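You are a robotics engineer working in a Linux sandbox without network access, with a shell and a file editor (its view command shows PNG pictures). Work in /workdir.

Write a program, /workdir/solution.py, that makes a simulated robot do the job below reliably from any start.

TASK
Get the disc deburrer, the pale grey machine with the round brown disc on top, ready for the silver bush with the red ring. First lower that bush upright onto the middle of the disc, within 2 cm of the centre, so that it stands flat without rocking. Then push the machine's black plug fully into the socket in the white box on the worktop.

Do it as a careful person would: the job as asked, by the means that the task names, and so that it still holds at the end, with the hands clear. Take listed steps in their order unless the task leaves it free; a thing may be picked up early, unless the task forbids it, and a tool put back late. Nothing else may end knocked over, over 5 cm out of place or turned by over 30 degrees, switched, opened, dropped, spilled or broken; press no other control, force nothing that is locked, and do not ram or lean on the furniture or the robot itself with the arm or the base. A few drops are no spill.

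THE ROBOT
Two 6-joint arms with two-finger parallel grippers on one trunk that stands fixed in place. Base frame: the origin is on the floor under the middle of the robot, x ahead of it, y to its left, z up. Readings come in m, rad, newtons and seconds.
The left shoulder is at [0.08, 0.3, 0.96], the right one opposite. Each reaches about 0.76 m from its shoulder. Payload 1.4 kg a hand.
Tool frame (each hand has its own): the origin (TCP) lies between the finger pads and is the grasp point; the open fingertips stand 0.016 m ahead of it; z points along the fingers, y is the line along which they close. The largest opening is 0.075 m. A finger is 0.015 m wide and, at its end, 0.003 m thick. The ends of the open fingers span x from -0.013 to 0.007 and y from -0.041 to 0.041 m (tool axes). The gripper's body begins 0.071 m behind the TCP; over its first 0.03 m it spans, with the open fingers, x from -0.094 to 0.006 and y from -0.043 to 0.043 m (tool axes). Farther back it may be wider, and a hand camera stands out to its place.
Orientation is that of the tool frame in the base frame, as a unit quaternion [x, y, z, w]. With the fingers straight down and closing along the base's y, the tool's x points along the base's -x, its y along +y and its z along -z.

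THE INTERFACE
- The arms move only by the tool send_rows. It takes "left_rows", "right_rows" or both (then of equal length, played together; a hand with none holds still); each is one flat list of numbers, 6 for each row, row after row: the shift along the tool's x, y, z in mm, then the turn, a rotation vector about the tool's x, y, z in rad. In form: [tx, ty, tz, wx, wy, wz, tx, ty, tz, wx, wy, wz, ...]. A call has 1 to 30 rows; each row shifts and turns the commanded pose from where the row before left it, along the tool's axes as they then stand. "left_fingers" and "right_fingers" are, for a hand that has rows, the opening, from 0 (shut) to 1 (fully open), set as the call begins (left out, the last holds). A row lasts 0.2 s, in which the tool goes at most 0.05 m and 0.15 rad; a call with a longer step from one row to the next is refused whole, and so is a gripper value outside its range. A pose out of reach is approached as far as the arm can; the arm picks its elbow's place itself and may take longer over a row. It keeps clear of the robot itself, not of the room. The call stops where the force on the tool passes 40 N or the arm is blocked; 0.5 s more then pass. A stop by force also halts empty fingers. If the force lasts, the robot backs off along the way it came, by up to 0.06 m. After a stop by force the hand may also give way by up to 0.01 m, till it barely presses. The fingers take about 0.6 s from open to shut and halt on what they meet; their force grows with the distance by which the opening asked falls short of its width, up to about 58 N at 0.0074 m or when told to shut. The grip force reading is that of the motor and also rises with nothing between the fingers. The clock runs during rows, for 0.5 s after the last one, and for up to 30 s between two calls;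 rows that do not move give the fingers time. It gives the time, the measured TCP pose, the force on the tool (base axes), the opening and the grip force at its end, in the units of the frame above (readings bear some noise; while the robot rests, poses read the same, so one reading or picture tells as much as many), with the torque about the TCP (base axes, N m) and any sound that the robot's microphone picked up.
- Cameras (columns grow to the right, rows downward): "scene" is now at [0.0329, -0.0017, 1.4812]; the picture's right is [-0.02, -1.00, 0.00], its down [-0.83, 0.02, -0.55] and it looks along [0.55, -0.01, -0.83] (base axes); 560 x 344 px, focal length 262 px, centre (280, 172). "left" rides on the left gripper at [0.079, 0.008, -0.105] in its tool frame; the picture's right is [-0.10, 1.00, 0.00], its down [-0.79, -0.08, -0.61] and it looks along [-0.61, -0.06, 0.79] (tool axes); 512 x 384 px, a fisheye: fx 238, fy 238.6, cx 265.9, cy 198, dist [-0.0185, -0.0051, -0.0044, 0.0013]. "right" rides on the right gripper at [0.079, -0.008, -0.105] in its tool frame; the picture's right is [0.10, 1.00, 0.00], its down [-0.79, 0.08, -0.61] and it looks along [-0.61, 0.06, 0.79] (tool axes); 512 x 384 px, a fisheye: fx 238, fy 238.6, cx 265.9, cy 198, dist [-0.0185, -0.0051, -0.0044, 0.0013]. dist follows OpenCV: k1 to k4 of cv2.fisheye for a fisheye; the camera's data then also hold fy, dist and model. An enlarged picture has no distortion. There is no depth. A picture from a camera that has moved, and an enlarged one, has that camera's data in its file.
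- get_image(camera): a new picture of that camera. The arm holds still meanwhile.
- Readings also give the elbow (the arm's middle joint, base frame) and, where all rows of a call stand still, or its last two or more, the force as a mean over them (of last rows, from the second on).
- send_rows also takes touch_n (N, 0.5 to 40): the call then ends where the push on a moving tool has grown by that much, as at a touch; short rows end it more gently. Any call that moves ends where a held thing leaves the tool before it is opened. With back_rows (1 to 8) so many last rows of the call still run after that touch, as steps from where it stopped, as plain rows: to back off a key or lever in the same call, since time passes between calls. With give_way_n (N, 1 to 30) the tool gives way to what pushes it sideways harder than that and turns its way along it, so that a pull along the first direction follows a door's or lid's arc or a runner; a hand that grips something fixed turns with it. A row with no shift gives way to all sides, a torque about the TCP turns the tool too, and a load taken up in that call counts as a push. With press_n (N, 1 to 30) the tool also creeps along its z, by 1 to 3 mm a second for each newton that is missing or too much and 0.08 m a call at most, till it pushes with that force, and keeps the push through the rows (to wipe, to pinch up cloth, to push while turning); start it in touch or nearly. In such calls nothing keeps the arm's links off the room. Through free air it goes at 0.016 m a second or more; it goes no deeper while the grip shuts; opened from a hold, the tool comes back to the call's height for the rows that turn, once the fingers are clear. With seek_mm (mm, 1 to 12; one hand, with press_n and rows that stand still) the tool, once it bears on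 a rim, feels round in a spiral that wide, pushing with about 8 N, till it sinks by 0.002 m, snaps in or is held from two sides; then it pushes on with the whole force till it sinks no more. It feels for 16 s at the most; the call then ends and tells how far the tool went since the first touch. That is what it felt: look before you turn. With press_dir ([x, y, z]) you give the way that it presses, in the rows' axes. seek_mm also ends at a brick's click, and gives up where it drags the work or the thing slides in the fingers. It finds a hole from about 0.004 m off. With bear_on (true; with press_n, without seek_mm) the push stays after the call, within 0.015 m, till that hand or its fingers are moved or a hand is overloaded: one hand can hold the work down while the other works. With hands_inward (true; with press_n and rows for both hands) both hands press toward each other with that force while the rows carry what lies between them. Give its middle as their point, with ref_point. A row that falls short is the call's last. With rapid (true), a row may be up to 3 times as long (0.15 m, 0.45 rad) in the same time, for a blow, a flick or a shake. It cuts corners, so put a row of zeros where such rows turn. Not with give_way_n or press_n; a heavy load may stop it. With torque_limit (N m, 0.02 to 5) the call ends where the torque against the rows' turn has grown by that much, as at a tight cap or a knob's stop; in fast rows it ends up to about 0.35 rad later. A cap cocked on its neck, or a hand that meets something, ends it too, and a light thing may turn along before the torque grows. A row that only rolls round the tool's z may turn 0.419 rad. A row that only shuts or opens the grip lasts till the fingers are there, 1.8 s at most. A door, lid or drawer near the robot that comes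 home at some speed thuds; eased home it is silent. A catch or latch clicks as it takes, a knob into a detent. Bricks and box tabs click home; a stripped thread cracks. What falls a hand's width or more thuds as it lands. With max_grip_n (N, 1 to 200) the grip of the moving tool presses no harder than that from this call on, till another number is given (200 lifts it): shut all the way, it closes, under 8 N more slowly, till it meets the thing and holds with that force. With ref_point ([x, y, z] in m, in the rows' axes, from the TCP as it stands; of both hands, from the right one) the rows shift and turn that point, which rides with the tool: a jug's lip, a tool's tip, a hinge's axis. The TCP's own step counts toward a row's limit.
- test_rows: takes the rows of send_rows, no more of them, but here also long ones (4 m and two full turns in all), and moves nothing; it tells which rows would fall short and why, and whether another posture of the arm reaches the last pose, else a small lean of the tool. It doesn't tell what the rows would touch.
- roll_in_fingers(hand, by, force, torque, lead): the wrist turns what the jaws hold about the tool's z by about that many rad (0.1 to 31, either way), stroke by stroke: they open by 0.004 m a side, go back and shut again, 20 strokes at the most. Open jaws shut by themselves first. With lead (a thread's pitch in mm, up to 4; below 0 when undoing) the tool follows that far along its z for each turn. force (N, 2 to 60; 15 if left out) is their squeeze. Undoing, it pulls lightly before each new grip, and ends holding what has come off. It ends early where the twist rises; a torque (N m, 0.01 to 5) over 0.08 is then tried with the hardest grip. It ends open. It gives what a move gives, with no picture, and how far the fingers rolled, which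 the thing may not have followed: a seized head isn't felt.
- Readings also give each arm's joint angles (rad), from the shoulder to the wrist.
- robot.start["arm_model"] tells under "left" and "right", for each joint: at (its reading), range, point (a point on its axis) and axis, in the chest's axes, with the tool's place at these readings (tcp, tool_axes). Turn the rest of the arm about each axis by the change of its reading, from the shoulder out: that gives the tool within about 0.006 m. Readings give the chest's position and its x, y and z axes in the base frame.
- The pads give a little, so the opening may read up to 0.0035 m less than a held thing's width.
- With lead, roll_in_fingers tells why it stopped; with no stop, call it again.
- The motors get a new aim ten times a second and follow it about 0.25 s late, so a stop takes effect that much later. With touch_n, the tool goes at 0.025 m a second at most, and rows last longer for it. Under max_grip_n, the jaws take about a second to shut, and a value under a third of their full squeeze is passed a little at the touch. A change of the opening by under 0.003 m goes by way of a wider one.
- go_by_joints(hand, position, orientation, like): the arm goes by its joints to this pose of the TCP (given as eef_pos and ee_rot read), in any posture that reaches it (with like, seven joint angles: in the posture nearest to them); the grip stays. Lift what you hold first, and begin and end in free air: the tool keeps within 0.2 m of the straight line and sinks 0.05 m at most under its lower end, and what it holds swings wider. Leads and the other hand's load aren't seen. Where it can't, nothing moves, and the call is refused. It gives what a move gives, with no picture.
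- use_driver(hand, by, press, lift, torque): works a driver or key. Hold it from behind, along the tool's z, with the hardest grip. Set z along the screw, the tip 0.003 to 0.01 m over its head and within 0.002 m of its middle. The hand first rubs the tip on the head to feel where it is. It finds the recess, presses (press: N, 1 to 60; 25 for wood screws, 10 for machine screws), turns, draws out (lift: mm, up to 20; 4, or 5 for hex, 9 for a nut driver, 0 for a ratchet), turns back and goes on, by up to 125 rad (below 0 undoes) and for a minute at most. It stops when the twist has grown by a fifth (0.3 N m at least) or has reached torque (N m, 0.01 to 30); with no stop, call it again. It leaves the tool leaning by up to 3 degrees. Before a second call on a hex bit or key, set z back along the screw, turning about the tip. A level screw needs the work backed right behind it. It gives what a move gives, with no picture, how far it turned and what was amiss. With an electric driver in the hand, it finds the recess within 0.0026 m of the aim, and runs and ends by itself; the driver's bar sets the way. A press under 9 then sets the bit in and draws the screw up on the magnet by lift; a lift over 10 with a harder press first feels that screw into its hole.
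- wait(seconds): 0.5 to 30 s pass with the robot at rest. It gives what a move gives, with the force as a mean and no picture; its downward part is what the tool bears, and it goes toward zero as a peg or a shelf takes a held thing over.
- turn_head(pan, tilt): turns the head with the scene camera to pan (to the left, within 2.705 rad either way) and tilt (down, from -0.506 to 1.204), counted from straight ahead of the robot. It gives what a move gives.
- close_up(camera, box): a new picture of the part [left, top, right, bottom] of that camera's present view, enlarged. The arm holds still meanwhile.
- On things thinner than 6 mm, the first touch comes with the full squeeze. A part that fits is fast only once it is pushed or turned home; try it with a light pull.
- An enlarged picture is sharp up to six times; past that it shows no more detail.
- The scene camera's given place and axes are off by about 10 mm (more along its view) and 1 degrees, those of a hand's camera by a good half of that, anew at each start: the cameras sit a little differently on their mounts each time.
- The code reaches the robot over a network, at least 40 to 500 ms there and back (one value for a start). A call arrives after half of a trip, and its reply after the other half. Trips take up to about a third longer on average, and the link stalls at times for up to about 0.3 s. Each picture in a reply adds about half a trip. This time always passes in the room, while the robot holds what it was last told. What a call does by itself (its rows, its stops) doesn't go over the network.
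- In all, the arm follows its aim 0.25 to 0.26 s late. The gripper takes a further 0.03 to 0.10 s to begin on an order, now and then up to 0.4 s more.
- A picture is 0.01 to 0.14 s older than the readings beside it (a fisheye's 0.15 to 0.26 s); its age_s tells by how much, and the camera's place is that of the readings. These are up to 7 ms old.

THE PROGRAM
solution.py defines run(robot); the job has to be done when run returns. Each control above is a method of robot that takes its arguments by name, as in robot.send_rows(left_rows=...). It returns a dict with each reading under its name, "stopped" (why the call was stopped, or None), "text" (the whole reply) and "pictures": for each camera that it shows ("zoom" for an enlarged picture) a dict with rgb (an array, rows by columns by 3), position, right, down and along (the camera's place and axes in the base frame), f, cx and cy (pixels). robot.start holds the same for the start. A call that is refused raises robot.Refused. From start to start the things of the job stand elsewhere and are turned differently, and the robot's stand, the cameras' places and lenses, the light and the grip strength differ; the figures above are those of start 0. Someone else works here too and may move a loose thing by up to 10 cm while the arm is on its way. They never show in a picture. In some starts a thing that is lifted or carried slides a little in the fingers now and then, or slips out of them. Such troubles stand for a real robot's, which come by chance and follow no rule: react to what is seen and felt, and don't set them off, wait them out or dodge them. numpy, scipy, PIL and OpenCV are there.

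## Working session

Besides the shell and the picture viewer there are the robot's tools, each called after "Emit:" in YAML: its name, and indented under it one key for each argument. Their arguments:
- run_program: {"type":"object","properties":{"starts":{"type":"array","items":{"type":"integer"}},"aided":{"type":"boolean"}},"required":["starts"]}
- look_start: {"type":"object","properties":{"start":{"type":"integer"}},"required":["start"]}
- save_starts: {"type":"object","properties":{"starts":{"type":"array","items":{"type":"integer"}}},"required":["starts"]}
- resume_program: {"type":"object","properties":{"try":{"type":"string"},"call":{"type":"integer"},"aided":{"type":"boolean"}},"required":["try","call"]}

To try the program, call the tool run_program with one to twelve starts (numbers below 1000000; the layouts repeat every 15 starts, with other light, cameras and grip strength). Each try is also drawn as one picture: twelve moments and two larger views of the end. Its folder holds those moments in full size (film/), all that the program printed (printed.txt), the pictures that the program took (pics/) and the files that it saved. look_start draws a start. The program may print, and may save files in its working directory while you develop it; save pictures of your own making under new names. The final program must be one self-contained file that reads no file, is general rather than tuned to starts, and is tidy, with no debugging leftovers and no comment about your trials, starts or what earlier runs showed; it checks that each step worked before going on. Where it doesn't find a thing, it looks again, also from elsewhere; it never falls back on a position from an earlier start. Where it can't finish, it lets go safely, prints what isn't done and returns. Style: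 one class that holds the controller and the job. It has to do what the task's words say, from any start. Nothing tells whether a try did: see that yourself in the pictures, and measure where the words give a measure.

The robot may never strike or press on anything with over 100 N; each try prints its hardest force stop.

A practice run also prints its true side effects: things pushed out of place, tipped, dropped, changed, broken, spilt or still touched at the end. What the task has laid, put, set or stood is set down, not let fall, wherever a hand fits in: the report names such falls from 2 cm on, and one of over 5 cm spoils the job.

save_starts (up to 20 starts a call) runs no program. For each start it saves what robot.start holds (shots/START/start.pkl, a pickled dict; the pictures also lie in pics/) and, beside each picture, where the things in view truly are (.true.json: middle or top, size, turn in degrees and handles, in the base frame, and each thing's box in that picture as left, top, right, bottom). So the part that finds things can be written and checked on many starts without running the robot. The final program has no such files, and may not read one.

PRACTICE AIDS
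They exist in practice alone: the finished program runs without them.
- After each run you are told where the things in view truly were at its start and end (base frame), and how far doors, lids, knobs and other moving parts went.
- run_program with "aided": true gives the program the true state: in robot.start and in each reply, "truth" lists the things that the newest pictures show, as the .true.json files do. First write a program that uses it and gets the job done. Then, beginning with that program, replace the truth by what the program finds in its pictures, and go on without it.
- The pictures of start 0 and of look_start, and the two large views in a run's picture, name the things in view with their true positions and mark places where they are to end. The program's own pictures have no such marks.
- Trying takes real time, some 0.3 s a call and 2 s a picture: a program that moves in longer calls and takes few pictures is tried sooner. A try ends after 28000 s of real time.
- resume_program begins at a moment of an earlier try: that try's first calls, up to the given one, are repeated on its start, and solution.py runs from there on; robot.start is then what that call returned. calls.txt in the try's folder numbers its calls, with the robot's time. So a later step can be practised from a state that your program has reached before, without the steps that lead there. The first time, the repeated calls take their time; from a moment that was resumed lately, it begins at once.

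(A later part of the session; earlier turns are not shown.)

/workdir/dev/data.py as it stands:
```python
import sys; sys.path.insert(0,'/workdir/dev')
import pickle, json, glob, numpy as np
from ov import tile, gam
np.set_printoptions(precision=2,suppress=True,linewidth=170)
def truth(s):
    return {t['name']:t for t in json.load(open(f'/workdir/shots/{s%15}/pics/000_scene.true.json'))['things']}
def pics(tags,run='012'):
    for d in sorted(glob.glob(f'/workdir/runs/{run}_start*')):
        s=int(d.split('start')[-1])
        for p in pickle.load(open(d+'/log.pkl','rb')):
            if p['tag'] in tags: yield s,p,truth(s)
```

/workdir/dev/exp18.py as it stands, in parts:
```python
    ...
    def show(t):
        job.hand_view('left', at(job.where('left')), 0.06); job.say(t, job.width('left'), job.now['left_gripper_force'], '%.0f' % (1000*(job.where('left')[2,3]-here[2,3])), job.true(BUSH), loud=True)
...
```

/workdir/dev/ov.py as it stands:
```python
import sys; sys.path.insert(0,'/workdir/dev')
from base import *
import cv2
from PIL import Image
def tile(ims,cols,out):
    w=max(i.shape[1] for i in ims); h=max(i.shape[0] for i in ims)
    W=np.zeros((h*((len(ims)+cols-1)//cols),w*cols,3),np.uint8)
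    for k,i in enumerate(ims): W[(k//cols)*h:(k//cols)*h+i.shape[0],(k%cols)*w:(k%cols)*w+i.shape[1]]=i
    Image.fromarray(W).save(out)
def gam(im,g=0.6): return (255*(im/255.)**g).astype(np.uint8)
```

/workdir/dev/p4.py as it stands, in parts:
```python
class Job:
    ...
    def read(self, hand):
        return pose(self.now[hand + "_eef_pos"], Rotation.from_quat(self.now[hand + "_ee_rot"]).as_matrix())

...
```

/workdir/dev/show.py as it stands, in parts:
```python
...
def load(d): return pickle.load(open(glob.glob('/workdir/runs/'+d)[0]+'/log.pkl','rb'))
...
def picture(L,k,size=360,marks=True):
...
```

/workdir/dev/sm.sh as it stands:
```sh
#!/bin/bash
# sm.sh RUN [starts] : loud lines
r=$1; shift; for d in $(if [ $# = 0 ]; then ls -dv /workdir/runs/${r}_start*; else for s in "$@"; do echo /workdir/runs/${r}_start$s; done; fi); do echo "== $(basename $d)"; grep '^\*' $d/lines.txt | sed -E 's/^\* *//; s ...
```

```bash
cd /workdir/dev; for s in 14 11 0 8; do W=140 bash sm.sh 069 $s | awk '/plan e/{f=1} f||/==/' | head -42; done
```

```text
== 069_start14
63 plan e 193 swivel -66 lean 5 h -5 yaw 0 roll 0 az 128 open 67 slant 0.2 cost 3.18 [-4.6 -5.9 11.5] 5689
68 plan e 194 swivel -66 lean 10 h -5 yaw 0 roll 5 az 128 open 75 slant 0.4 cost 2.81 [-4.1 -5.7 12 ] 5683
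82 at [0.3 -0.1 0.8] T [70 -68 -43] yaw -164 tilt 26
85 width 10.8 for 57.5 T [86 -63 -37] yaw -176 tilt 25
86 open T [82 -61 -40] yaw -180 tilt 25
97 sunk -0.0
97 plan e 91 swivel 0 lean 25 h -8 yaw -6 roll 0 az 86 open 58 slant 0 cost 0.88 [-0 11.4 9.5] 14064
104 open T [82 -61 -40] yaw -180 tilt 25
115 sunk -0.0
115 plan e 91 swivel 0 lean 25 h -8 yaw -6 roll 0 az 86 open 58 slant 0 cost 0.88 [-0 11.4 9.5] 14064
122 open T [82 -61 -40] yaw -180 tilt 25
133 sunk -0.0
133 plan e 91 swivel 0 lean 25 h -8 yaw -6 roll 0 az 86 open 58 slant 0 cost 0.88 [-0 11.4 9.5] 14066
140 open T [82 -61 -40] yaw -180 tilt 25
151 sunk -0.0
151 plan e 91 swivel 0 lean 25 h -8 yaw -6 roll 0 az 86 open 58 slant 0 cost 0.88 [-0 11.4 9.5] 14066
157 open T [82 -61 -40] yaw -180 tilt 25
168 sunk -0.0
168 plan e 91 swivel 0 lean 25 h -8 yaw -6 roll 0 az 85 open 58 slant 0 cost 0.88 [-0 11.4 9.5] 14066
175 open T [82 -61 -40] yaw -180 tilt 25
186 sunk -0.0
186 GAVE UP the plug is not in its socket
== 069_start11
64 plan e 123 swivel -62 lean 55 h -5 yaw 0 roll 0 az 60 open 67 slant 0.6 cost 5.29 [-2.1 -4.4 9.9] 6282
70 plan e 123 swivel -62 lean 55 h -5 yaw 0 roll 0 az 60 open 67 slant 0.6 cost 4.85 [-2.1 -4.4 9.9] 6278
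82 at [-0.3 0.5 -1.1] T [109 26 -18] yaw -148 tilt 0
85 width 57 for 57.3 T [111 27 -18] yaw -148 tilt 1
88 seating 0.97
89 right False the held thing left the tool; the commanded pose is no []
98 open T [107 34 -19] yaw -116 tilt 43
108 sunk -0.0
108 plan e 167 swivel -66 lean 35 h -2 yaw 0 roll 20 az 89 open 75 slant 0.4 cost 145.18 [-2.7 -5.1 15.1] 1528
116 open T [107 34 -19] yaw -116 tilt 43
127 sunk -0.0
127 plan e 167 swivel -66 lean 35 h -2 yaw 0 roll 20 az 89 open 75 slant 0.4 cost 135.86 [-2.7 -5.1 15.1] 1528
133 plan e 177 swivel -66 lean 35 h -2 yaw 0 roll 20 az 95 open 75 slant 0.2 cost 127.38 [-2.7 -5.1 15.1] 1528
141 open T [107 34 -19] yaw -116 tilt 43
152 sunk -0.0
152 plan e 167 swivel -66 lean 35 h -2 yaw 0 roll 20 az 89 open 75 slant 0.4 cost 150.96 [-2.7 -5.1 15.1] 1526
158 plan e 169 swivel -66 lean 25 h -14 yaw 0 roll 20 az 90 open 75 slant 0.2 cost 119.94 [-3.7 -5.5 3.5] 1526
164 plan e 170 swivel -66 lean 35 h -2 yaw 0 roll 20 az 90 open 75 slant 0.1 cost 112.25 [-2.7 -5.1 15.1] 1526
175 at [0.3 -0.3 1.2] T [107 36 -19] yaw -116 tilt 43
178 width 9.1 for 57.5 T [105 36 -18] yaw -112 tilt 85
179 open T [96 36 -19] yaw -124 tilt 66
190 sunk -0.0
190 plan e 154 swivel -90 lean 40 h -8 yaw 0 roll 0 az 62 open 46 slant 0.9 cost 194.53 [22.9 0 8.8] 7252
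197 open T [95 36 -19] yaw -123 tilt 66
208 sunk -0.0
208 plan e 154 swivel -90 lean 40 h -8 yaw -6 roll 0 az 47 open 50 slant 0.9 cost 194.15 [22.9 0 8.8] 7252
216 plan e 154 swivel -90 lean 40 h -5 yaw 0 roll 0 az 63 open 46 slant 0.9 cost 219.02 [21.9 0 11.8] 6577
220 at [38.8 -39.4 49.4] T [95 36 -19] yaw -123 tilt 66
222 open T [95 36 -19] yaw -123 tilt 66
232 GAVE UP the plug is not to be seen
== 069_start0
63 plan e -89 swivel 90 lean 45 h -8 yaw 12 roll -10 az 14 open 56 slant 0.3 cost 3.54 [-23.4 0 8.3] 11981
69 plan e -88 swivel 90 lean 45 h -8 yaw 12 roll -10 az 15 open 59 slant 0.5 cost 3.42 [-23.4 0 8.3] 11915
84 at [5.1 0.2 6.6] T [77 32 -17] yaw 11 tilt 8
87 open T [76 31 -17] yaw 12 tilt 8
97 sunk -0.0
97 plan e -87 swivel 90 lean 35 h -5 yaw 6 roll -15 az 11 open 58 slant 0.2 cost 3.72 [-21.4 0 12.1] 11871
103 plan e -88 swivel 90 lean 35 h -8 yaw 6 roll -15 az 9 open 58 slant 0.2 cost 3.53 [-22.4 0 9.1] 11932
117 at [2.3 0.1 8.9] T [75 34 -18] yaw 4 tilt 5
120 open T [75 33 -18] yaw 4 tilt 6
130 sunk -0.0
130 plan e -89 swivel 90 lean 45 h -8 yaw 12 roll -10 az 14 open 56 slant 0.5 cost 4.51 [-23.4 0 8.3] 11903
136 plan e -87 swivel 90 lean 50 h -5 yaw 12 roll -10 az 16 open 59 slant 0.3 cost 4.12 [-22.8 0 10.6] 11909
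149 at [5.2 -0.5 7.7] T [77 31 -16] yaw 4 tilt 13
152 open T [77 30 -16] yaw 4 tilt 14
162 sunk -0.0
162 plan e -88 swivel 90 lean 35 h -8 yaw 6 roll -15 az 10 open 58 slant 0.2 cost 4.64 [-22.4 0 9.1] 11857
167 plan e -88 swivel 90 lean 35 h -8 yaw 6 roll -15 az 8 open 58 slant 0.2 cost 4.41 [-22.4 0 9.1] 11915
181 at [2.3 -0.5 8.4] T [75 33 -18] yaw 3 tilt 8
184 open T [75 32 -18] yaw 4 tilt 10
194 sunk -0.0
194 plan e -89 swivel 90 lean 45 h -11 yaw 12 roll -10 az 14 open 59 slant 0.5 cost 5.21 [-23.4 0 5.3] 11879
200 plan e -86 swivel 90 lean 45 h -11 yaw 12 roll -10 az 17 open 59 slant 0.4 cost 4.74 [-23.4 0 5.3] 11895
212 at [0.9 -0.2 -0.4] T [77 30 -16] yaw 3 tilt 9
215 width 41.4 for 39.4 T [77 31 -16] yaw 2 tilt 9
218 seating 1.63
239 aimed [0.5 0.8 3.4] T [1 7 23] yaw 78 tilt 10
248 pushed 10 [2 2.1 1.3] sunk -1.4 T [3 7 22] yaw 78 tilt 6
261 aimed [-2 -2.3 2.5] T [-1 5 23] yaw 78 tilt 6
270 pushed 10 [-0.3 1.2 0.8] sunk -0.8 T [1 6 22] yaw 78 tilt 4
282 aimed [-0.3 -2.5 1.3] T [1 4 22] yaw 78 tilt 6
291 pushed 10 [-0.6 -1.6 0.9] sunk -0.8 T [0 5 22] yaw 78 tilt 4
297 aimed [-0.6 -3.1 3 ] T [0 3 24] yaw 78 tilt 5
306 pushed 10 [0.5 -2.9 0.9] sunk -0.8 T [2 4 22] yaw 77 tilt 4
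316 aimed [-1.2 -1.7 1.6] T [0 5 22] yaw 78 tilt 5
325 pushed 10 [-3 -0.8 0.7] sunk -0.7 T [-2 5 22] yaw 78 tilt 4
333 aimed [0.4 -1.3 4.2] T [1 5 25] yaw 78 tilt 5
342 pushed 10 [1.8 0.1 0.7] sunk -0.7 T [3 6 22] yaw 78 tilt 4
353 aimed [-0.8 -1.5 3.7] T [0 5 25] yaw 79 tilt 5
362 pushed 10 [1.2 0.4 0.8] sunk -0.9 T [2 5 22] yaw 78 tilt 4
370 aimed [-0.4 -2.1 4.1] T [0 4 25] yaw 78 tilt 4
379 pushed 10 [0.2 -1.3 0.8] sunk -0.7 T [1 4 22] yaw 78 tilt 4
== 069_start8
62 plan e 136 swivel -53 lean 40 h -2 yaw 0 roll 10 az 84 open 69 slant 0 cost 3.01 [4.7 3.6 14.8] 11503
68 plan e 136 swivel -66 lean 35 h -5 yaw 0 roll 5 az 71 open 72 slant 0 cost 2.51 [-1.8 -4.7 12.1] 10803
82 at [2.9 1.1 1.1] T [85 -5 -17] yaw -133 tilt 5
85 width 57.9 for 57.5 T [79 -7 -17] yaw -134 tilt 5
86 right False the held thing left the tool; the commanded pose is n []
90 open T [84 -10 -16] yaw -132 tilt 1
101 sunk -0.0
101 plan e 138 swivel -53 lean 45 h -2 yaw 0 roll 5 az 86 open 68 slant 0 cost 2.99 [4.3 3.2 14.3] 10794
106 plan e 138 swivel -48 lean 40 h -2 yaw 0 roll 5 az 90 open 68 slant 0.1 cost 2.25 [3.7 3.3 14.8] 10801
120 at [4.7 1.3 -2.8] T [84 -10 -16] yaw -132 tilt 1
123 open T [84 -10 -16] yaw -132 tilt 1
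134 sunk -0.0
134 plan e 138 swivel 0 lean 10 h -8 yaw -12 roll 20 az 127 open 61 slant 0.2 cost 3.06 [0 16.9 9 ] 10795
140 plan e 141 swivel 0 lean 5 h -8 yaw -12 roll 20 az 128 open 64 slant 0.2 cost 3.02 [0 18.4 8.5] 10795
155 at [3.8 1.6 0.4] T [84 -10 -16] yaw -132 tilt 1
158 open T [84 -10 -16] yaw -132 tilt 1
169 sunk -0.0
169 plan e 138 swivel -53 lean 35 h -2 yaw 0 roll 5 az 85 open 68 slant 0.1 cost 2.87 [4.3 3.3 15.1] 10796
174 plan e 138 swivel 0 lean 5 h -8 yaw -12 roll 15 az 126 open 64 slant 0.2 cost 2.90 [0 18.4 8.5] 10803
180 plan e 140 swivel 0 lean 5 h -8 yaw -12 roll 20 az 127 open 64 slant 0.2 cost 3.34 [0 18.4 8.5] 10803
195 at [-2.2 -0.9 -2.1] T [84 -10 -14] yaw -135 tilt 2
198 width 35.8 for 35.4 T [72 -11 -14] yaw -142 tilt 8
201 seating 0.27
225 aimed [-0.2 -0.4 2.3] T [1 1 25] yaw 89 tilt 2
233 pushed 10 [-3.2 -7.2 -9.4] sunk 0 T [0 1 10] yaw 90 tilt 3
243 aimed [-3.9 -8.8 -7.7] T [0 1 11] yaw 89 tilt 3
251 pushed 10 [-2.9 -8.3 -9.1] sunk 0 T [0 1 11] yaw 89 tilt 3
261 aimed [-3 -9.8 -8.2] T [0 1 11] yaw 89 tilt 5
269 pushed 10 [-1.8 -2.3 -9.6] sunk 10.5 T [0 1 11] yaw 89 tilt 5
270 open T [0 1 11] yaw 90 tilt 5
275 sunk 11.0
285 tip [-1.7 -3.1 25.9] T [0 0 8] yaw 90 tilt 2
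286 right False the arm was blocked ['heard: snap']
286 pressed [2.3, 1.1, 4.8] [4.8 -0.1 24.5] T [0 0 3] yaw 90 tilt 0
288 open T [0 0 3] yaw 90 tilt 0
293 sunk 19.6
293 DONE T [0 0 3] yaw 90 tilt 0
```

```bash
cd /workdir/dev; cat show.py; cat runs 2>/dev/null; grep -n -v '^\*' ../runs/069_start14/lines.txt | sed -n '/ 6[0-9] /,$p' | cut -c1-170 | head -40
```

```text
# show.py run_dir [fn substr] [first:last] : tiles the logged fits
exec(open('/workdir/dev/dv.py').read())
import glob
SH=dict(find_socket='socket_outline',find_machine='machine_outline',find_bush='bush_outline',find_plug='plug_outline',find_held_plug='held_outline')
def load(d): return pickle.load(open(glob.glob('/workdir/runs/'+d)[0]+'/log.pkl','rb'))
def camof(L,e):
    c=e['cam']; R=axes(c['pose'])
    cam=camera(dict(rgb=L['pics'][e['pic']],right=R[:,0],down=R[:,1],along=R[:,2],position=at(c['pose']),f=c['f'],cx=c['centre'][0],cy=c['centre'][1])); cam['screens']=[cuboid(*b) if isinstance(b,tuple) else b for b in c['screens']]; return cam
def picture(L,k,size=360,marks=True):
    rgb=L['pics'][k]; im=gam(rgb,0.7).copy(); txt=''
    for e in L['log']:
        if e['pic']!=k: continue
        o=e['out']; o=o[0][0] if isinstance(o,tuple) else o
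        txt=txt or '%d t%.0f %s'%(k,e['t'],e['tag'])
        if o and o['pose'] is not None:
            txt+=' %s%.2f'%(e['fn'][5],o['score'])
            _,uv,_,_,_,w,_=seen_as(camof(L,e),globals()[SH[e['fn']]],o['pose'])
            for q in uv[w>0]*marks: cv2.circle(im,tuple(int(round(x*16)) for x in q),16,(0,255,0) if e['fn'] in('find_socket','find_machine') else (255,0,255),-1,cv2.LINE_AA,4)
    if rgb.shape[0]!=344: im=im[::-1,::-1]
    im=cv2.resize(im,None,fx=size/im.shape[1],fy=size/im.shape[1],interpolation=cv2.INTER_AREA).copy()
    cv2.putText(im,txt,(3,14),0,0.45,(0,0,0),3); cv2.putText(im,txt,(3,14),0,0.45,(255,255,0),1)
    return im
if __name__=='__main__':
    ims=[]; size=int(sys.argv[1])
    for spec in sys.argv[2:]:
        d,_,sel=spec.partition('@'); L=load(d); ks=list(range(len(L['pics'])))
        if sel: ks=eval('ks[%s]'%sel) if ':' in sel else [ks[int(i)] for i in sel.split(',')]
        ims+=[picture(L,k,size) for k in ks]
    tile(ims,max(1,min(len(ims),1300//size)),'/workdir/dev/t.png')
25:  61  99.0 bearings right True 0.81 1.00 [ 14.4  21.4 -23.5  -1.6   2.2   1.5]
26:  62  99.0 plug head 0.82 0.92 w35 [ 87.4 -30.7 -17.8] yaw -76 tilt 10 TRUE [ 87. -32. -18.] yaw -77.0 tilt 7
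27:  63  99.0 plug head2 0.76 0.93 w34 [ 87.  -30.8 -17.8] yaw -76 tilt 10 TRUE [ 87. -32. -18.] yaw -77.0 tilt 7
29:  65 111.7 settle right True 0 [ 0.6 -1.3  5.1  0.5 -0.3 -0.5] lead [ 0.1  1.5 -5.3 -0.5  0.4  0.4]
30:  67 114.3 bearings right True 0.89 0.61 [-1.7 -2.8  1.8 -0.1  0.2 -0. ]
31:  68 114.3 plug hover 0.67 1.00 w30 [ 87.2 -31.2 -18.4] yaw -75 tilt 8 TRUE [ 87. -32. -18.] yaw -77.0 tilt 7
33:  71 126.4 settle right True 2 [ 0.3  0.   1.7 -0.   0.2 -0.1] lead [ 0.3  0.1 -5.   0.5  0.6  0.1]
34:  73 127.6 bearings right True 0.89 0.59 [-0.4  1.3  0.5 -0.2 -0.1  0.1]
35:  74 127.6 plug low 0.64 1.00 w29 [ 88.  -30.5 -19. ] yaw -77 tilt 12 TRUE [ 87. -32. -18.] yaw -77.0 tilt 7
36:  78 137.2 settle right False 4 [-1.8 -0.5 -2.4  0.1  0.4  0. ] lead [-17.5  -2.9   3.9  -1.    3.6  -0.1]
37:  82 142.2 settle right True 4 [ 0.3 -0.1  0.8 -0.  -0.2 -0.1] lead [-0.4  0.9  1.8 -0.2 -0.  -0. ]
41:  91 159.4 bearings right True 0.82 0.48 [ 2.3 -2.  -1.3 -0.4 -0.2  0.1]
42:  92 159.4 plug left 0.38 1.00 w4 [ 4.7 -2.1 14.9] yaw 87 tilt 4 TRUE [ 82. -61. -40.] yaw -180.0 tilt 25
43:  95 165.8 bearings right True 0.81 0.59 [-1.   1.7  0.3  0.7  0.3  0.1]
44:  96 165.8 plug head 0.46 0.90 w5 [ 57.2 -55.2 -17.8] yaw -107 tilt 15 TRUE [ 82. -61. -40.] yaw -180.0 tilt 25
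45:  96 165.8 plug head 0.68 0.84 w22 [ 65.7 -52.8 -21.9] yaw -179 tilt 28 TRUE [ 82. -61. -40.] yaw -180.0 tilt 25
46:  97 165.8 plug head2 0.68 0.84 w27 [ 65.5 -53.4 -22. ] yaw -179 tilt 27 TRUE [ 82. -61. -40.] yaw -180.0 tilt 25
49: 100 214.7 settle right True 1 [ 0.1  0.2  0.6 -0.3 -0.1  0.2] lead [ 0.4  3.1 -2.8  0.6  0.5  0.2]
50: 102 215.9 bearings right True 0.67 1.00 [ 0.8  1.2  1.5 -0.2  0.2 -0.3]
51: 103 215.9 plug hover 0.42 1.00 w7 [ 66.  -57.6 -27.3] yaw 179 tilt 17 TRUE [ 82. -61. -40.] yaw -180.0 tilt 25
53: 109 232.8 bearings right True 0.84 0.48 [-0.2 -3.7 -1.5 -0.8 -0.1  0.5]
54: 110 232.8 plug left 0.28 1.00 w4 [ 0.8  0.6 11.8] yaw 90 tilt 2 TRUE [ 82. -61. -40.] yaw -180.0 tilt 25
55: 113 239.2 bearings right True 0.81 0.59 [-1.1  1.5  0.1  0.6  0.3  0.1]
56: 114 239.2 plug head 0.45 0.87 w7 [ 58.6 -56.2 -18.1] yaw 151 tilt 7 TRUE [ 82. -61. -40.] yaw -180.0 tilt 25
57: 114 239.2 plug head 0.68 0.84 w22 [ 65.7 -52.9 -21.9] yaw -179 tilt 27 TRUE [ 82. -61. -40.] yaw -180.0 tilt 25
58: 115 239.2 plug head2 0.68 0.84 w27 [ 65.5 -53.4 -22. ] yaw -179 tilt 27 TRUE [ 82. -61. -40.] yaw -180.0 tilt 25
61: 118 284.5 settle right True 1 [-0.8  0.5  0.8  0.3  0.   0.1] lead [ 0.9  2.6 -3.   0.4  0.5  0.4]
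62: 120 285.8 bearings right True 0.64 1.00 [ 1.8 -2.2  1.  -0.1  0.1 -0.5]
63: 121 285.8 plug hover 0.42 1.00 w6 [ 66.2 -58.4 -28.1] yaw 177 tilt 16 TRUE [ 82. -61. -40.] yaw -180.0 tilt 25
65: 127 301.1 bearings right True 0.81 0.49 [-1.1  0.3 -0.4 -0.6 -0.2  0.6]
66: 128 301.1 plug left 0.32 1.00 w4 [ 1.  -0.7 11.1] yaw 90 tilt 5 TRUE [ 82. -61. -40.] yaw -180.0 tilt 25
67: 131 307.1 bearings right True 0.81 0.55 [-1.   1.  -0.3  0.5  0.3 -0. ]
68: 132 307.1 plug head 0.42 0.87 w5 [ 58.7 -56.5 -18.1] yaw 151 tilt 7 TRUE [ 82. -61. -40.] yaw -180.0 tilt 25
69: 132 307.1 plug head 0.69 0.84 w23 [ 65.7 -52.9 -21.9] yaw -179 tilt 27 TRUE [ 82. -61. -40.] yaw -180.0 tilt 25
70: 133 307.1 plug head2 0.68 0.84 w28 [ 65.5 -53.4 -22. ] yaw -179 tilt 27 TRUE [ 82. -61. -40.] yaw -180.0 tilt 25
73: 136 349.2 settle right True 1 [ 0.6  0.5  1.1  0.3 -0.2 -0. ] lead [ 0.2  3.1 -3.1  0.5  0.5  0.3]
74: 138 350.4 bearings right True 0.64 1.00 [ 1.   1.7  0.4 -0.2  0.1 -0.2]
75: 139 350.4 plug hover 0.49 1.00 w7 [ 43.8 -87.2 -19.6] yaw -123 tilt 27 TRUE [ 82. -61. -40.] yaw -180.0 tilt 25
77: 145 366.6 bearings right True 0.85 0.46 [-0.1 -3.2 -1.5 -0.8  0.   0.4]
78: 146 366.6 plug left 0.34 0.96 w5 [ 0.5  0.  11.4] yaw 91 tilt 4 TRUE [ 82. -61. -40.] yaw -180.0 tilt 25
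```

```bash
cd /workdir/dev; cat > lp.py <<'E'
# lp.py RUN tag,tag : indices of pictures with these tags
exec(open('/workdir/dev/show.py').read().split("if __name__")[0])
ims=[]; size=int(sys.argv[1])
for spec in sys.argv[2:]:
    d,_,sel=spec.partition('@'); L=load(d); tags,_,sl=sel.partition('@')
    ks=sorted({e['pic'] for e in L['log'] if e['tag'] in tags.split(',') and e['fn'] in ('find_plug','snap')})
    if sl: ks=eval('ks[%s]'%sl)
    ims+=[picture(L,k,size,marks=os.environ.get('M','1')=='1') for k in ks]
tile(ims,max(1,min(len(ims),1320//size)),'/workdir/dev/t.png')
E
grep -q "import os" dv.py || sed -i '1i import os' dv.py; M=0 python3 lp.py 440 '069_start14@head,at@:3' '069_start11@head,lifted,at@:4' '069_start8@head@:1' '058_start5@head@:1'
```

```text
(no output)
```

View /workdir/dev/t.png

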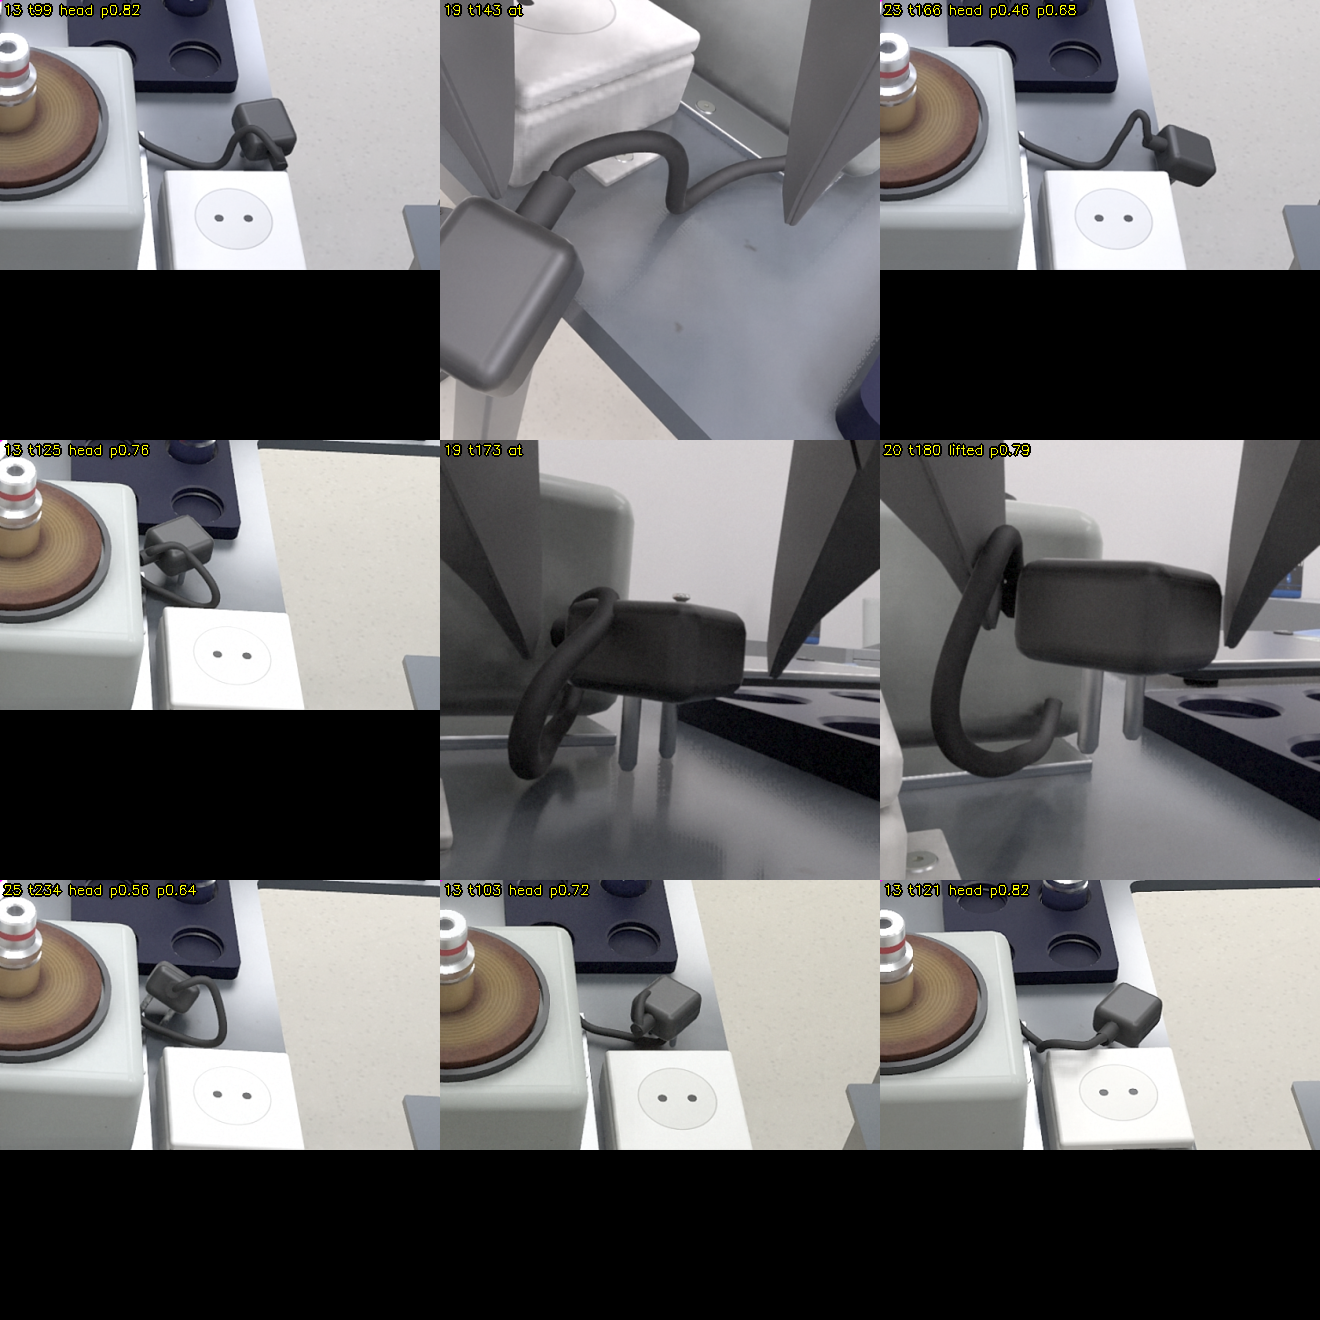

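```bash
cd /workdir/dev; grep -H "plan e\|DONE\|width.*TRUE \[ *[0-9]*\. .* yaw" ../runs/04[7-9]_start*/lines.txt | grep -v "bush" | sed -E 's#../runs/##; s#/lines.txt:\*# #; s/ +/ /g' | awk '{k=$1} {a[k]=a[k] "\n   " substr($0,length(k)+1,120)} END{for(k in a) print k a[k]}' | grep -v "^$" | awk '/^0/{print;next} /plan e/{p=$0;next} /width/{print p; print; next} {print}' | cut -c1-125 | head -80; M=0 python3 lp.py 440 '069_start0@head,at@:2' '069_start0@at@4:5' '069_start0@lifted,over,aim@:4'
```

```text
048_start7
    70 112.2 plan e -78 swivel 90 lean 40 h -4 yaw -6 roll -5 az 7 open 57 gap 3.1 short 0.0 seat 0.18 cost 1.09 [-21.7 0. 
    84 140.4 width 39.6 for 39.4 TRUE [ 72. -14. -18.] yaw 4.0 tilt 10
    141 249.9 DONE TRUE [0. 0. 3.] yaw 90.0 tilt 0
047_start3
    84 158.4 plan e -64 swivel 90 lean 45 h -6 yaw 0 roll 0 az 25 open 51 gap 3.8 short 0.0 seat 1.07 cost 1.79 [-22.2 0. 5
    97 184.4 width 39.4 for 39.4 TRUE [ 95. 14. -18.] yaw 25.0 tilt 2
    253 504.0 plan e -41 swivel 48 lean 35 h -8 yaw 0 roll 0 az 6 open 65 gap 8.7 short 0.0 seat 0.25 cost 1.24 [-0.4 0.4 4
    267 528.4 width 53.0 for 53.0 TRUE [ 71. -13. -14.] yaw 48.0 tilt 27
    319 611.7 DONE TRUE [0. 0. 3.] yaw 90.0 tilt 0
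049_start8
    86 146.6 plan e 137 swivel -53 lean 35 h -5 yaw 0 roll 10 az 85 open 68 gap 1.0 short 0.0 seat 0.14 cost 2.03 [0.5 0.3 
    102 181.2 width 54.4 for 52.8 TRUE [ 78. -5. -14.] yaw -134.0 tilt 6
    154 275.2 DONE TRUE [0. 0. 3.] yaw 90.0 tilt 0
048_start8
    71 116.6 plan e 135 swivel -53 lean 40 h -4 yaw 0 roll 5 az 82 open 67 gap 1.9 short 0.0 seat 0.18 cost 1.71 [0.5 0.4 7
    85 149.1 width 52.8 for 52.8 TRUE [ 84. -5. -16.] yaw -134.0 tilt 5
047_start4
    69 118.1 plan e -1 swivel 0 lean 40 h -7 yaw 0 roll -5 az -0 open 49 gap 6.8 short 0.0 seat 0.20 cost 0.48 [-0. 3.9 5.6
    82 146.2 width 35.3 for 35.4 TRUE [ 88. 10. -17.] yaw 89.0 tilt 5
    136 233.9 DONE TRUE [0. 0. 3.] yaw 90.0 tilt 0
048_start9
    66 105.4 plan e -116 swivel 90 lean 30 h -5 yaw 0 roll -15 az -27 open 56 gap 3.8 short 0.0 seat 0.91 cost 2.17 [-21.1 
    79 129.9 width 39.1 for 39.4 TRUE [105. 10. -15.] yaw -27.0 tilt 10
    153 240.5 DONE TRUE [0. 0. 3.] yaw 90.0 tilt 0
047_start6
    72 140.5 plan e 64 swivel 0 lean 40 h -7 yaw 0 roll 5 az 64 open 49 gap 5.6 short 0.0 seat 0.20 cost 0.49 [-0. 3.9 5.6]
    86 175.0 width 35.5 for 35.4 TRUE [ 96. 7. -17.] yaw 154.0 tilt 5
    138 272.6 DONE TRUE [0. 0. 3.] yaw 90.0 tilt 0
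049_start1
    67 143.2 plan e -98 swivel 90 lean 45 h -3 yaw 0 roll 5 az -9 open 53 gap 1.1 short 0.0 seat 2.58 cost 3.69 [-22.5 0. 8
    79 172.2 width 39.3 for 39.4 TRUE [ 74. -9. -14.] yaw -8.0 tilt 3
    142 313.3 DONE TRUE [0. 0. 3.] yaw 90.0 tilt 0
048_start10
    64 104.7 plan e 25 swivel 0 lean 35 h -7 yaw 0 roll 0 az 26 open 47 gap 17.9 short 0.0 seat 0.20 cost 0.38 [-0. 3.4 5.9
    77 132.9 width 35.3 for 35.4 TRUE [ 91. -34. -18.] yaw 114.0 tilt 2
    144 225.4 DONE TRUE [0. 0. 3.] yaw 90.0 tilt 0
049_start2
    69 114.3 plan e -55 swivel 90 lean 45 h -6 yaw 0 roll 0 az 35 open 51 gap 13.2 short 0.0 seat 0.28 cost 1.11 [-22.6 0. 
    85 140.2 width 39.1 for 39.4 TRUE [111. 7. -17.] yaw 35.0 tilt 1
    137 228.3 DONE TRUE [0. 0. 3.] yaw 90.0 tilt 0
049_start3
    93 170.1 plan e -63 swivel 90 lean 50 h -5 yaw 0 roll -5 az 25 open 53 gap 6.6 short 0.0 seat 0.68 cost 1.76 [-22.5 0. 
    105 196.1 width 39.1 for 39.4 TRUE [ 96. 12. -17.] yaw 25.0 tilt 6
    167 322.0 DONE TRUE [0. 0. 3.] yaw 90.0 tilt 0
049_start13
    106 185.9 plan e -87 swivel 90 lean 45 h -6 yaw 0 roll 0 az 3 open 51 gap 12.5 short 0.0 seat 2.68 cost 3.51 [-22.6 0. 
    120 212.1 width 39.6 for 39.4 TRUE [107. -2. -17.] yaw 5.0 tilt 3
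    213 366.9 DONE TRUE [0. 0. 3.] yaw 90.0 tilt 0
048_start12
    69 118.8 plan e 6 swivel -0 lean 40 h -7 yaw 0 roll -5 az 5 open 49 gap 10.3 short 0.0 seat 0.20 cost 0.59 [-0. 3.9 5.6
    82 147.4 width 35.6 for 35.4 TRUE [115. 11. -17.] yaw 96.0 tilt 3
    133 227.9 DONE TRUE [0. 0. 3.] yaw 90.0 tilt 0
048_start13
    131 222.7 plan e -88 swivel 90 lean 45 h -3 yaw 0 roll 0 az 2 open 51 gap 14.2 short 0.0 seat 2.60 cost 3.47 [-22.1 0. 
    148 251.4 width 39.3 for 39.4 TRUE [105. -3. -18.] yaw 2.0 tilt 1
    224 394.5 DONE TRUE [0. 0. 3.] yaw 90.0 tilt 0
047_start0
    70 120.5 plan e -88 swivel 90 lean 45 h -6 yaw 12 roll -10 az 14 open 61 gap -0.7 short 0.0 seat 0.41 cost 1.83 [-22.2 
    87 150.9 width 39.3 for 39.4 TRUE [ 74. 32. -17.] yaw 14.0 tilt 10
    135 248.1 DONE TRUE [0. 0. 3.] yaw 90.0 tilt 0
048_start14
    70 102.5 plan e 193 swivel -90 lean 0 h -9 yaw 0 roll 5 az 103 open 53 gap 5.2 short 0.0 seat 0.15 cost 1.23 [27.3 0. 7
    84 130.4 width 23.0 for 39.4 TRUE [ 94. -77. -37.] yaw -90.0 tilt 80
047_start1
    111 207.5 plan e -98 swivel 90 lean 45 h -0 yaw 0 roll 5 az -9 open 53 gap 3.5 short 0.0 seat 2.56 cost 3.81 [-21.9 0. 
    126 239.2 width 40.2 for 39.4 TRUE [ 73. -7. -15.] yaw -8.0 tilt 0
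    180 357.9 DONE TRUE [0. 0. 3.] yaw 90.0 tilt 0
```

View /workdir/dev/t.png

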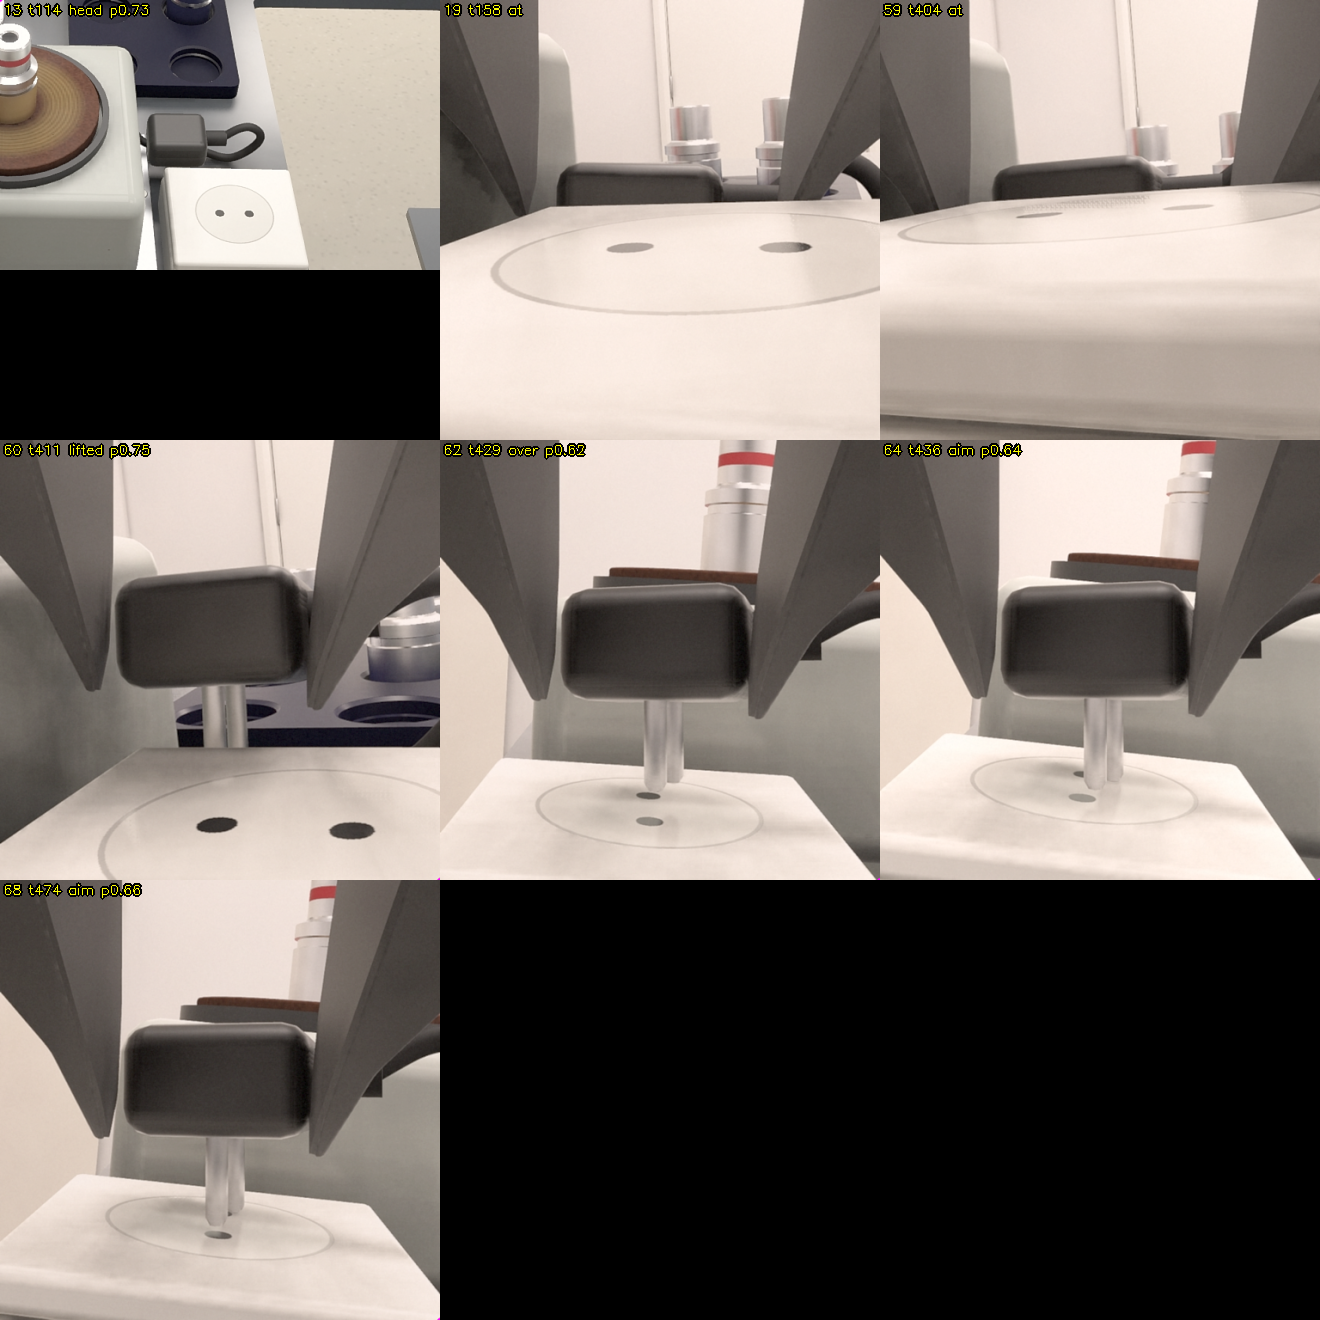

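```bash
cd /workdir/dev; awk '$1>=196 && $1<=262 || ($2>=196 && $2<=262 && $1=="*")' ../runs/069_start0/lines.txt | sed -E 's/ +/ /g' | cut -c1-150 | head -60; echo; awk '$1>=64 && $1<=86' ../runs/069_start0/lines.txt | sed -E 's/ +/ /g' | cut -c1-150
```

```text
 197 379.3 settle right True 1 [-0. 0.5 0.7 0. -0.1 0. ] lead [ 2.6 0.6 -3.1 0. 0.3 -0.4]
 199 380.6 bearings right True 0.83 1.00 [ 1.1 0.1 0.8 -0.1 -0.3 -0.1]
 200 380.6 plug hover 0.59 0.51 w12 [ 73. 31.7 -18.3] yaw 5 tilt 2 TRUE [ 75. 30. -18.] yaw -1.0 tilt 1
 204 392.4 settle right True 3 [ 0.9 -0.6 1.8 0.1 -0.2 -0. ] lead [-1. -1.7 -8.1 -0.3 1. 0.5]
 206 393.8 bearings right True 0.79 1.00 [-0.1 2.5 -0.1 0.1 -0.1 0.1]
 207 393.8 plug low 0.64 0.33 w9 [ 72.8 31.4 -18.1] yaw 3 tilt 2 TRUE [ 75. 30. -18.] yaw -1.0 tilt 1
 209 398.6 settle right True 2 [ 0.5 0.4 1.5 0.1 -0.2 0.3] lead [ 2. -0.9 -4.2 -0. 0.2 -0.1]
 212 402.6 settle right True 3 [ 0.9 -0.2 -0.4 -0.1 0.1 -0.2] lead [ -3.4 1.4 -11.6 0.2 1.6 0.3]
 218 410.7 plug lifted 0.75 0.60 w19 [55. 29.2 14.3] yaw 21 tilt 3 TRUE [57. 27. 11.] yaw 4.0 tilt 11
 218 410.7 held [-1.7 1.4 -0.6 3.8 3. -7.2] 0.0409
 224 427.5 settle right True 1 [ 0.1 -1.1 -2.7 -0.2 0.3 -0.2] lead [-1. 0.4 12.1 1.8 -0.5 0.2]
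 226 428.9 bearings right True 0.72 1.00 [ 1. -1.2 -0.6 -0.3 0.1 0.1]
 227 428.9 plug over 0.62 0.68 w15 [ 0.2 -3.7 29. ] yaw 88 tilt 1 TRUE [ 2. 1. 27.] yaw 75.0 tilt 10
 227 428.9 held [ 0.4 -3.3 -0.5 -3.3 0.1 6.8] 0.04
 228 428.9 plug across 0.54 0.84 w0 [-1. 1.6 27.8] yaw 87 tilt 2 TRUE [ 2. 1. 27.] yaw 75.0 tilt 11
 230 434.4 settle right True 2 [ 0.9 -0.7 -1.3 0.4 0.1 -0.1] lead [-2.6 3.3 13.7 1.2 -0.8 0.3]
 232 436.4 bearings right True 0.66 1.00 [ 0.7 -2.4 -0.2 -0.1 0.1 -0.1]
 233 436.4 plug aim 0.64 0.68 w16 [ 0.9 -3.8 24.2] yaw 90 tilt 2 TRUE [ 2. 1. 23.] yaw 78.0 tilt 12
 233 436.4 held [ 0.5 -0. -0.1 0.1 1.9 -0. ] 0.04
 234 436.4 plug across 0.46 0.88 w0 [ 0. 1.3 23.4] yaw 90 tilt 2 TRUE [ 2. 1. 23.] yaw 78.0 tilt 12
 239 445.0 settle right True 5 [ 0.5 0.7 0.3 0.2 0.1 -0. ] lead [-1.9 2.2 6.3 1.4 -0.2 0.5]
 246 461.4 bearings right True 0.62 1.00 [ 0.6 0.4 1.1 0.1 -0.1 0. ]
 247 461.4 plug pushed 0.60 0.68 w15 [ 1.4 1.5 22.2] yaw 91 tilt 2 TRUE [ 3. 7. 22.] yaw 78.0 tilt 6
 247 461.4 held [ 0.1 0.3 -0.1 -0.2 -0.1 0.1] 0.04
 248 461.4 plug across 0.41 0.87 w0 [ 1.1 6.2 21.8] yaw 91 tilt 3 TRUE [ 3. 7. 22.] yaw 78.0 tilt 6
 254 472.4 settle right True 4 [ 0. -0.6 -1.5 -0.5 -0.4 0. ] lead [-0.9 1.6 12.1 1.3 -0.5 0.1]
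 256 474.0 bearings right True 0.63 1.00 [-0.1 -0.5 -0.5 -0. 0.1 -0. ]
 257 474.0 plug aim 0.66 0.68 w17 [-1.9 -3.4 23.2] yaw 91 tilt 2 TRUE [-1. 3. 23.] yaw 78.0 tilt 7
 257 474.0 held [ 0.3 -0. 0.3 0.1 0.3 -0.1] 0.04
 258 474.0 plug across 0.41 0.88 w0 [-2.6 2.3 22.3] yaw 89 tilt 3 TRUE [-1. 3. 23.] yaw 78.0 tilt 7
 261 479.8 settle right True 3 [-0.5 -0.1 -0.4 -0.2 0.1 -0. ] lead [-0.4 3. 7.9 2.1 0.1 0.2]

 66 127.2 settle right True 1 [-1. -0.7 -1.6 0.1 0.5 0.3] lead [ 3.5 2.4 -1.1 -0.2 -0.5 -0.5]
 68 128.6 bearings right True 0.84 1.00 [-0.4 2. 0.7 0.1 -0.4 -0.4]
 69 128.6 plug hover 0.69 0.59 w16 [ 73.3 31.1 -18.1] yaw 3 tilt 2 TRUE [ 75. 30. -18.] yaw -1.0 tilt 2
 73 142.0 settle right True 3 [-1.2 0.1 -2.3 -0.1 0.5 -0.1] lead [-0. 0. -5.7 -0.1 0.3 0.6]
 75 143.4 bearings right True 0.79 1.00 [ 0.2 1.9 -0.2 0. -0.1 0.1]
 76 143.4 plug low 0.70 0.30 w9 [ 72.7 30.8 -17.6] yaw 1 tilt 3 TRUE [ 75. 30. -18.] yaw -1.0 tilt 2
 80 151.3 settle right True 4 [ 0.9 -0.3 0.9 -0.1 -0.2 0.1] lead [ 0.1 -0. -6. 0. 0.7 -0.1]
 84 156.8 settle right False 4 [ 5.1 0.2 6.6 0.3 -1.2 -0.3] lead [-12.2 1.2 -27.7 -0.4 4.4 0.8]
```

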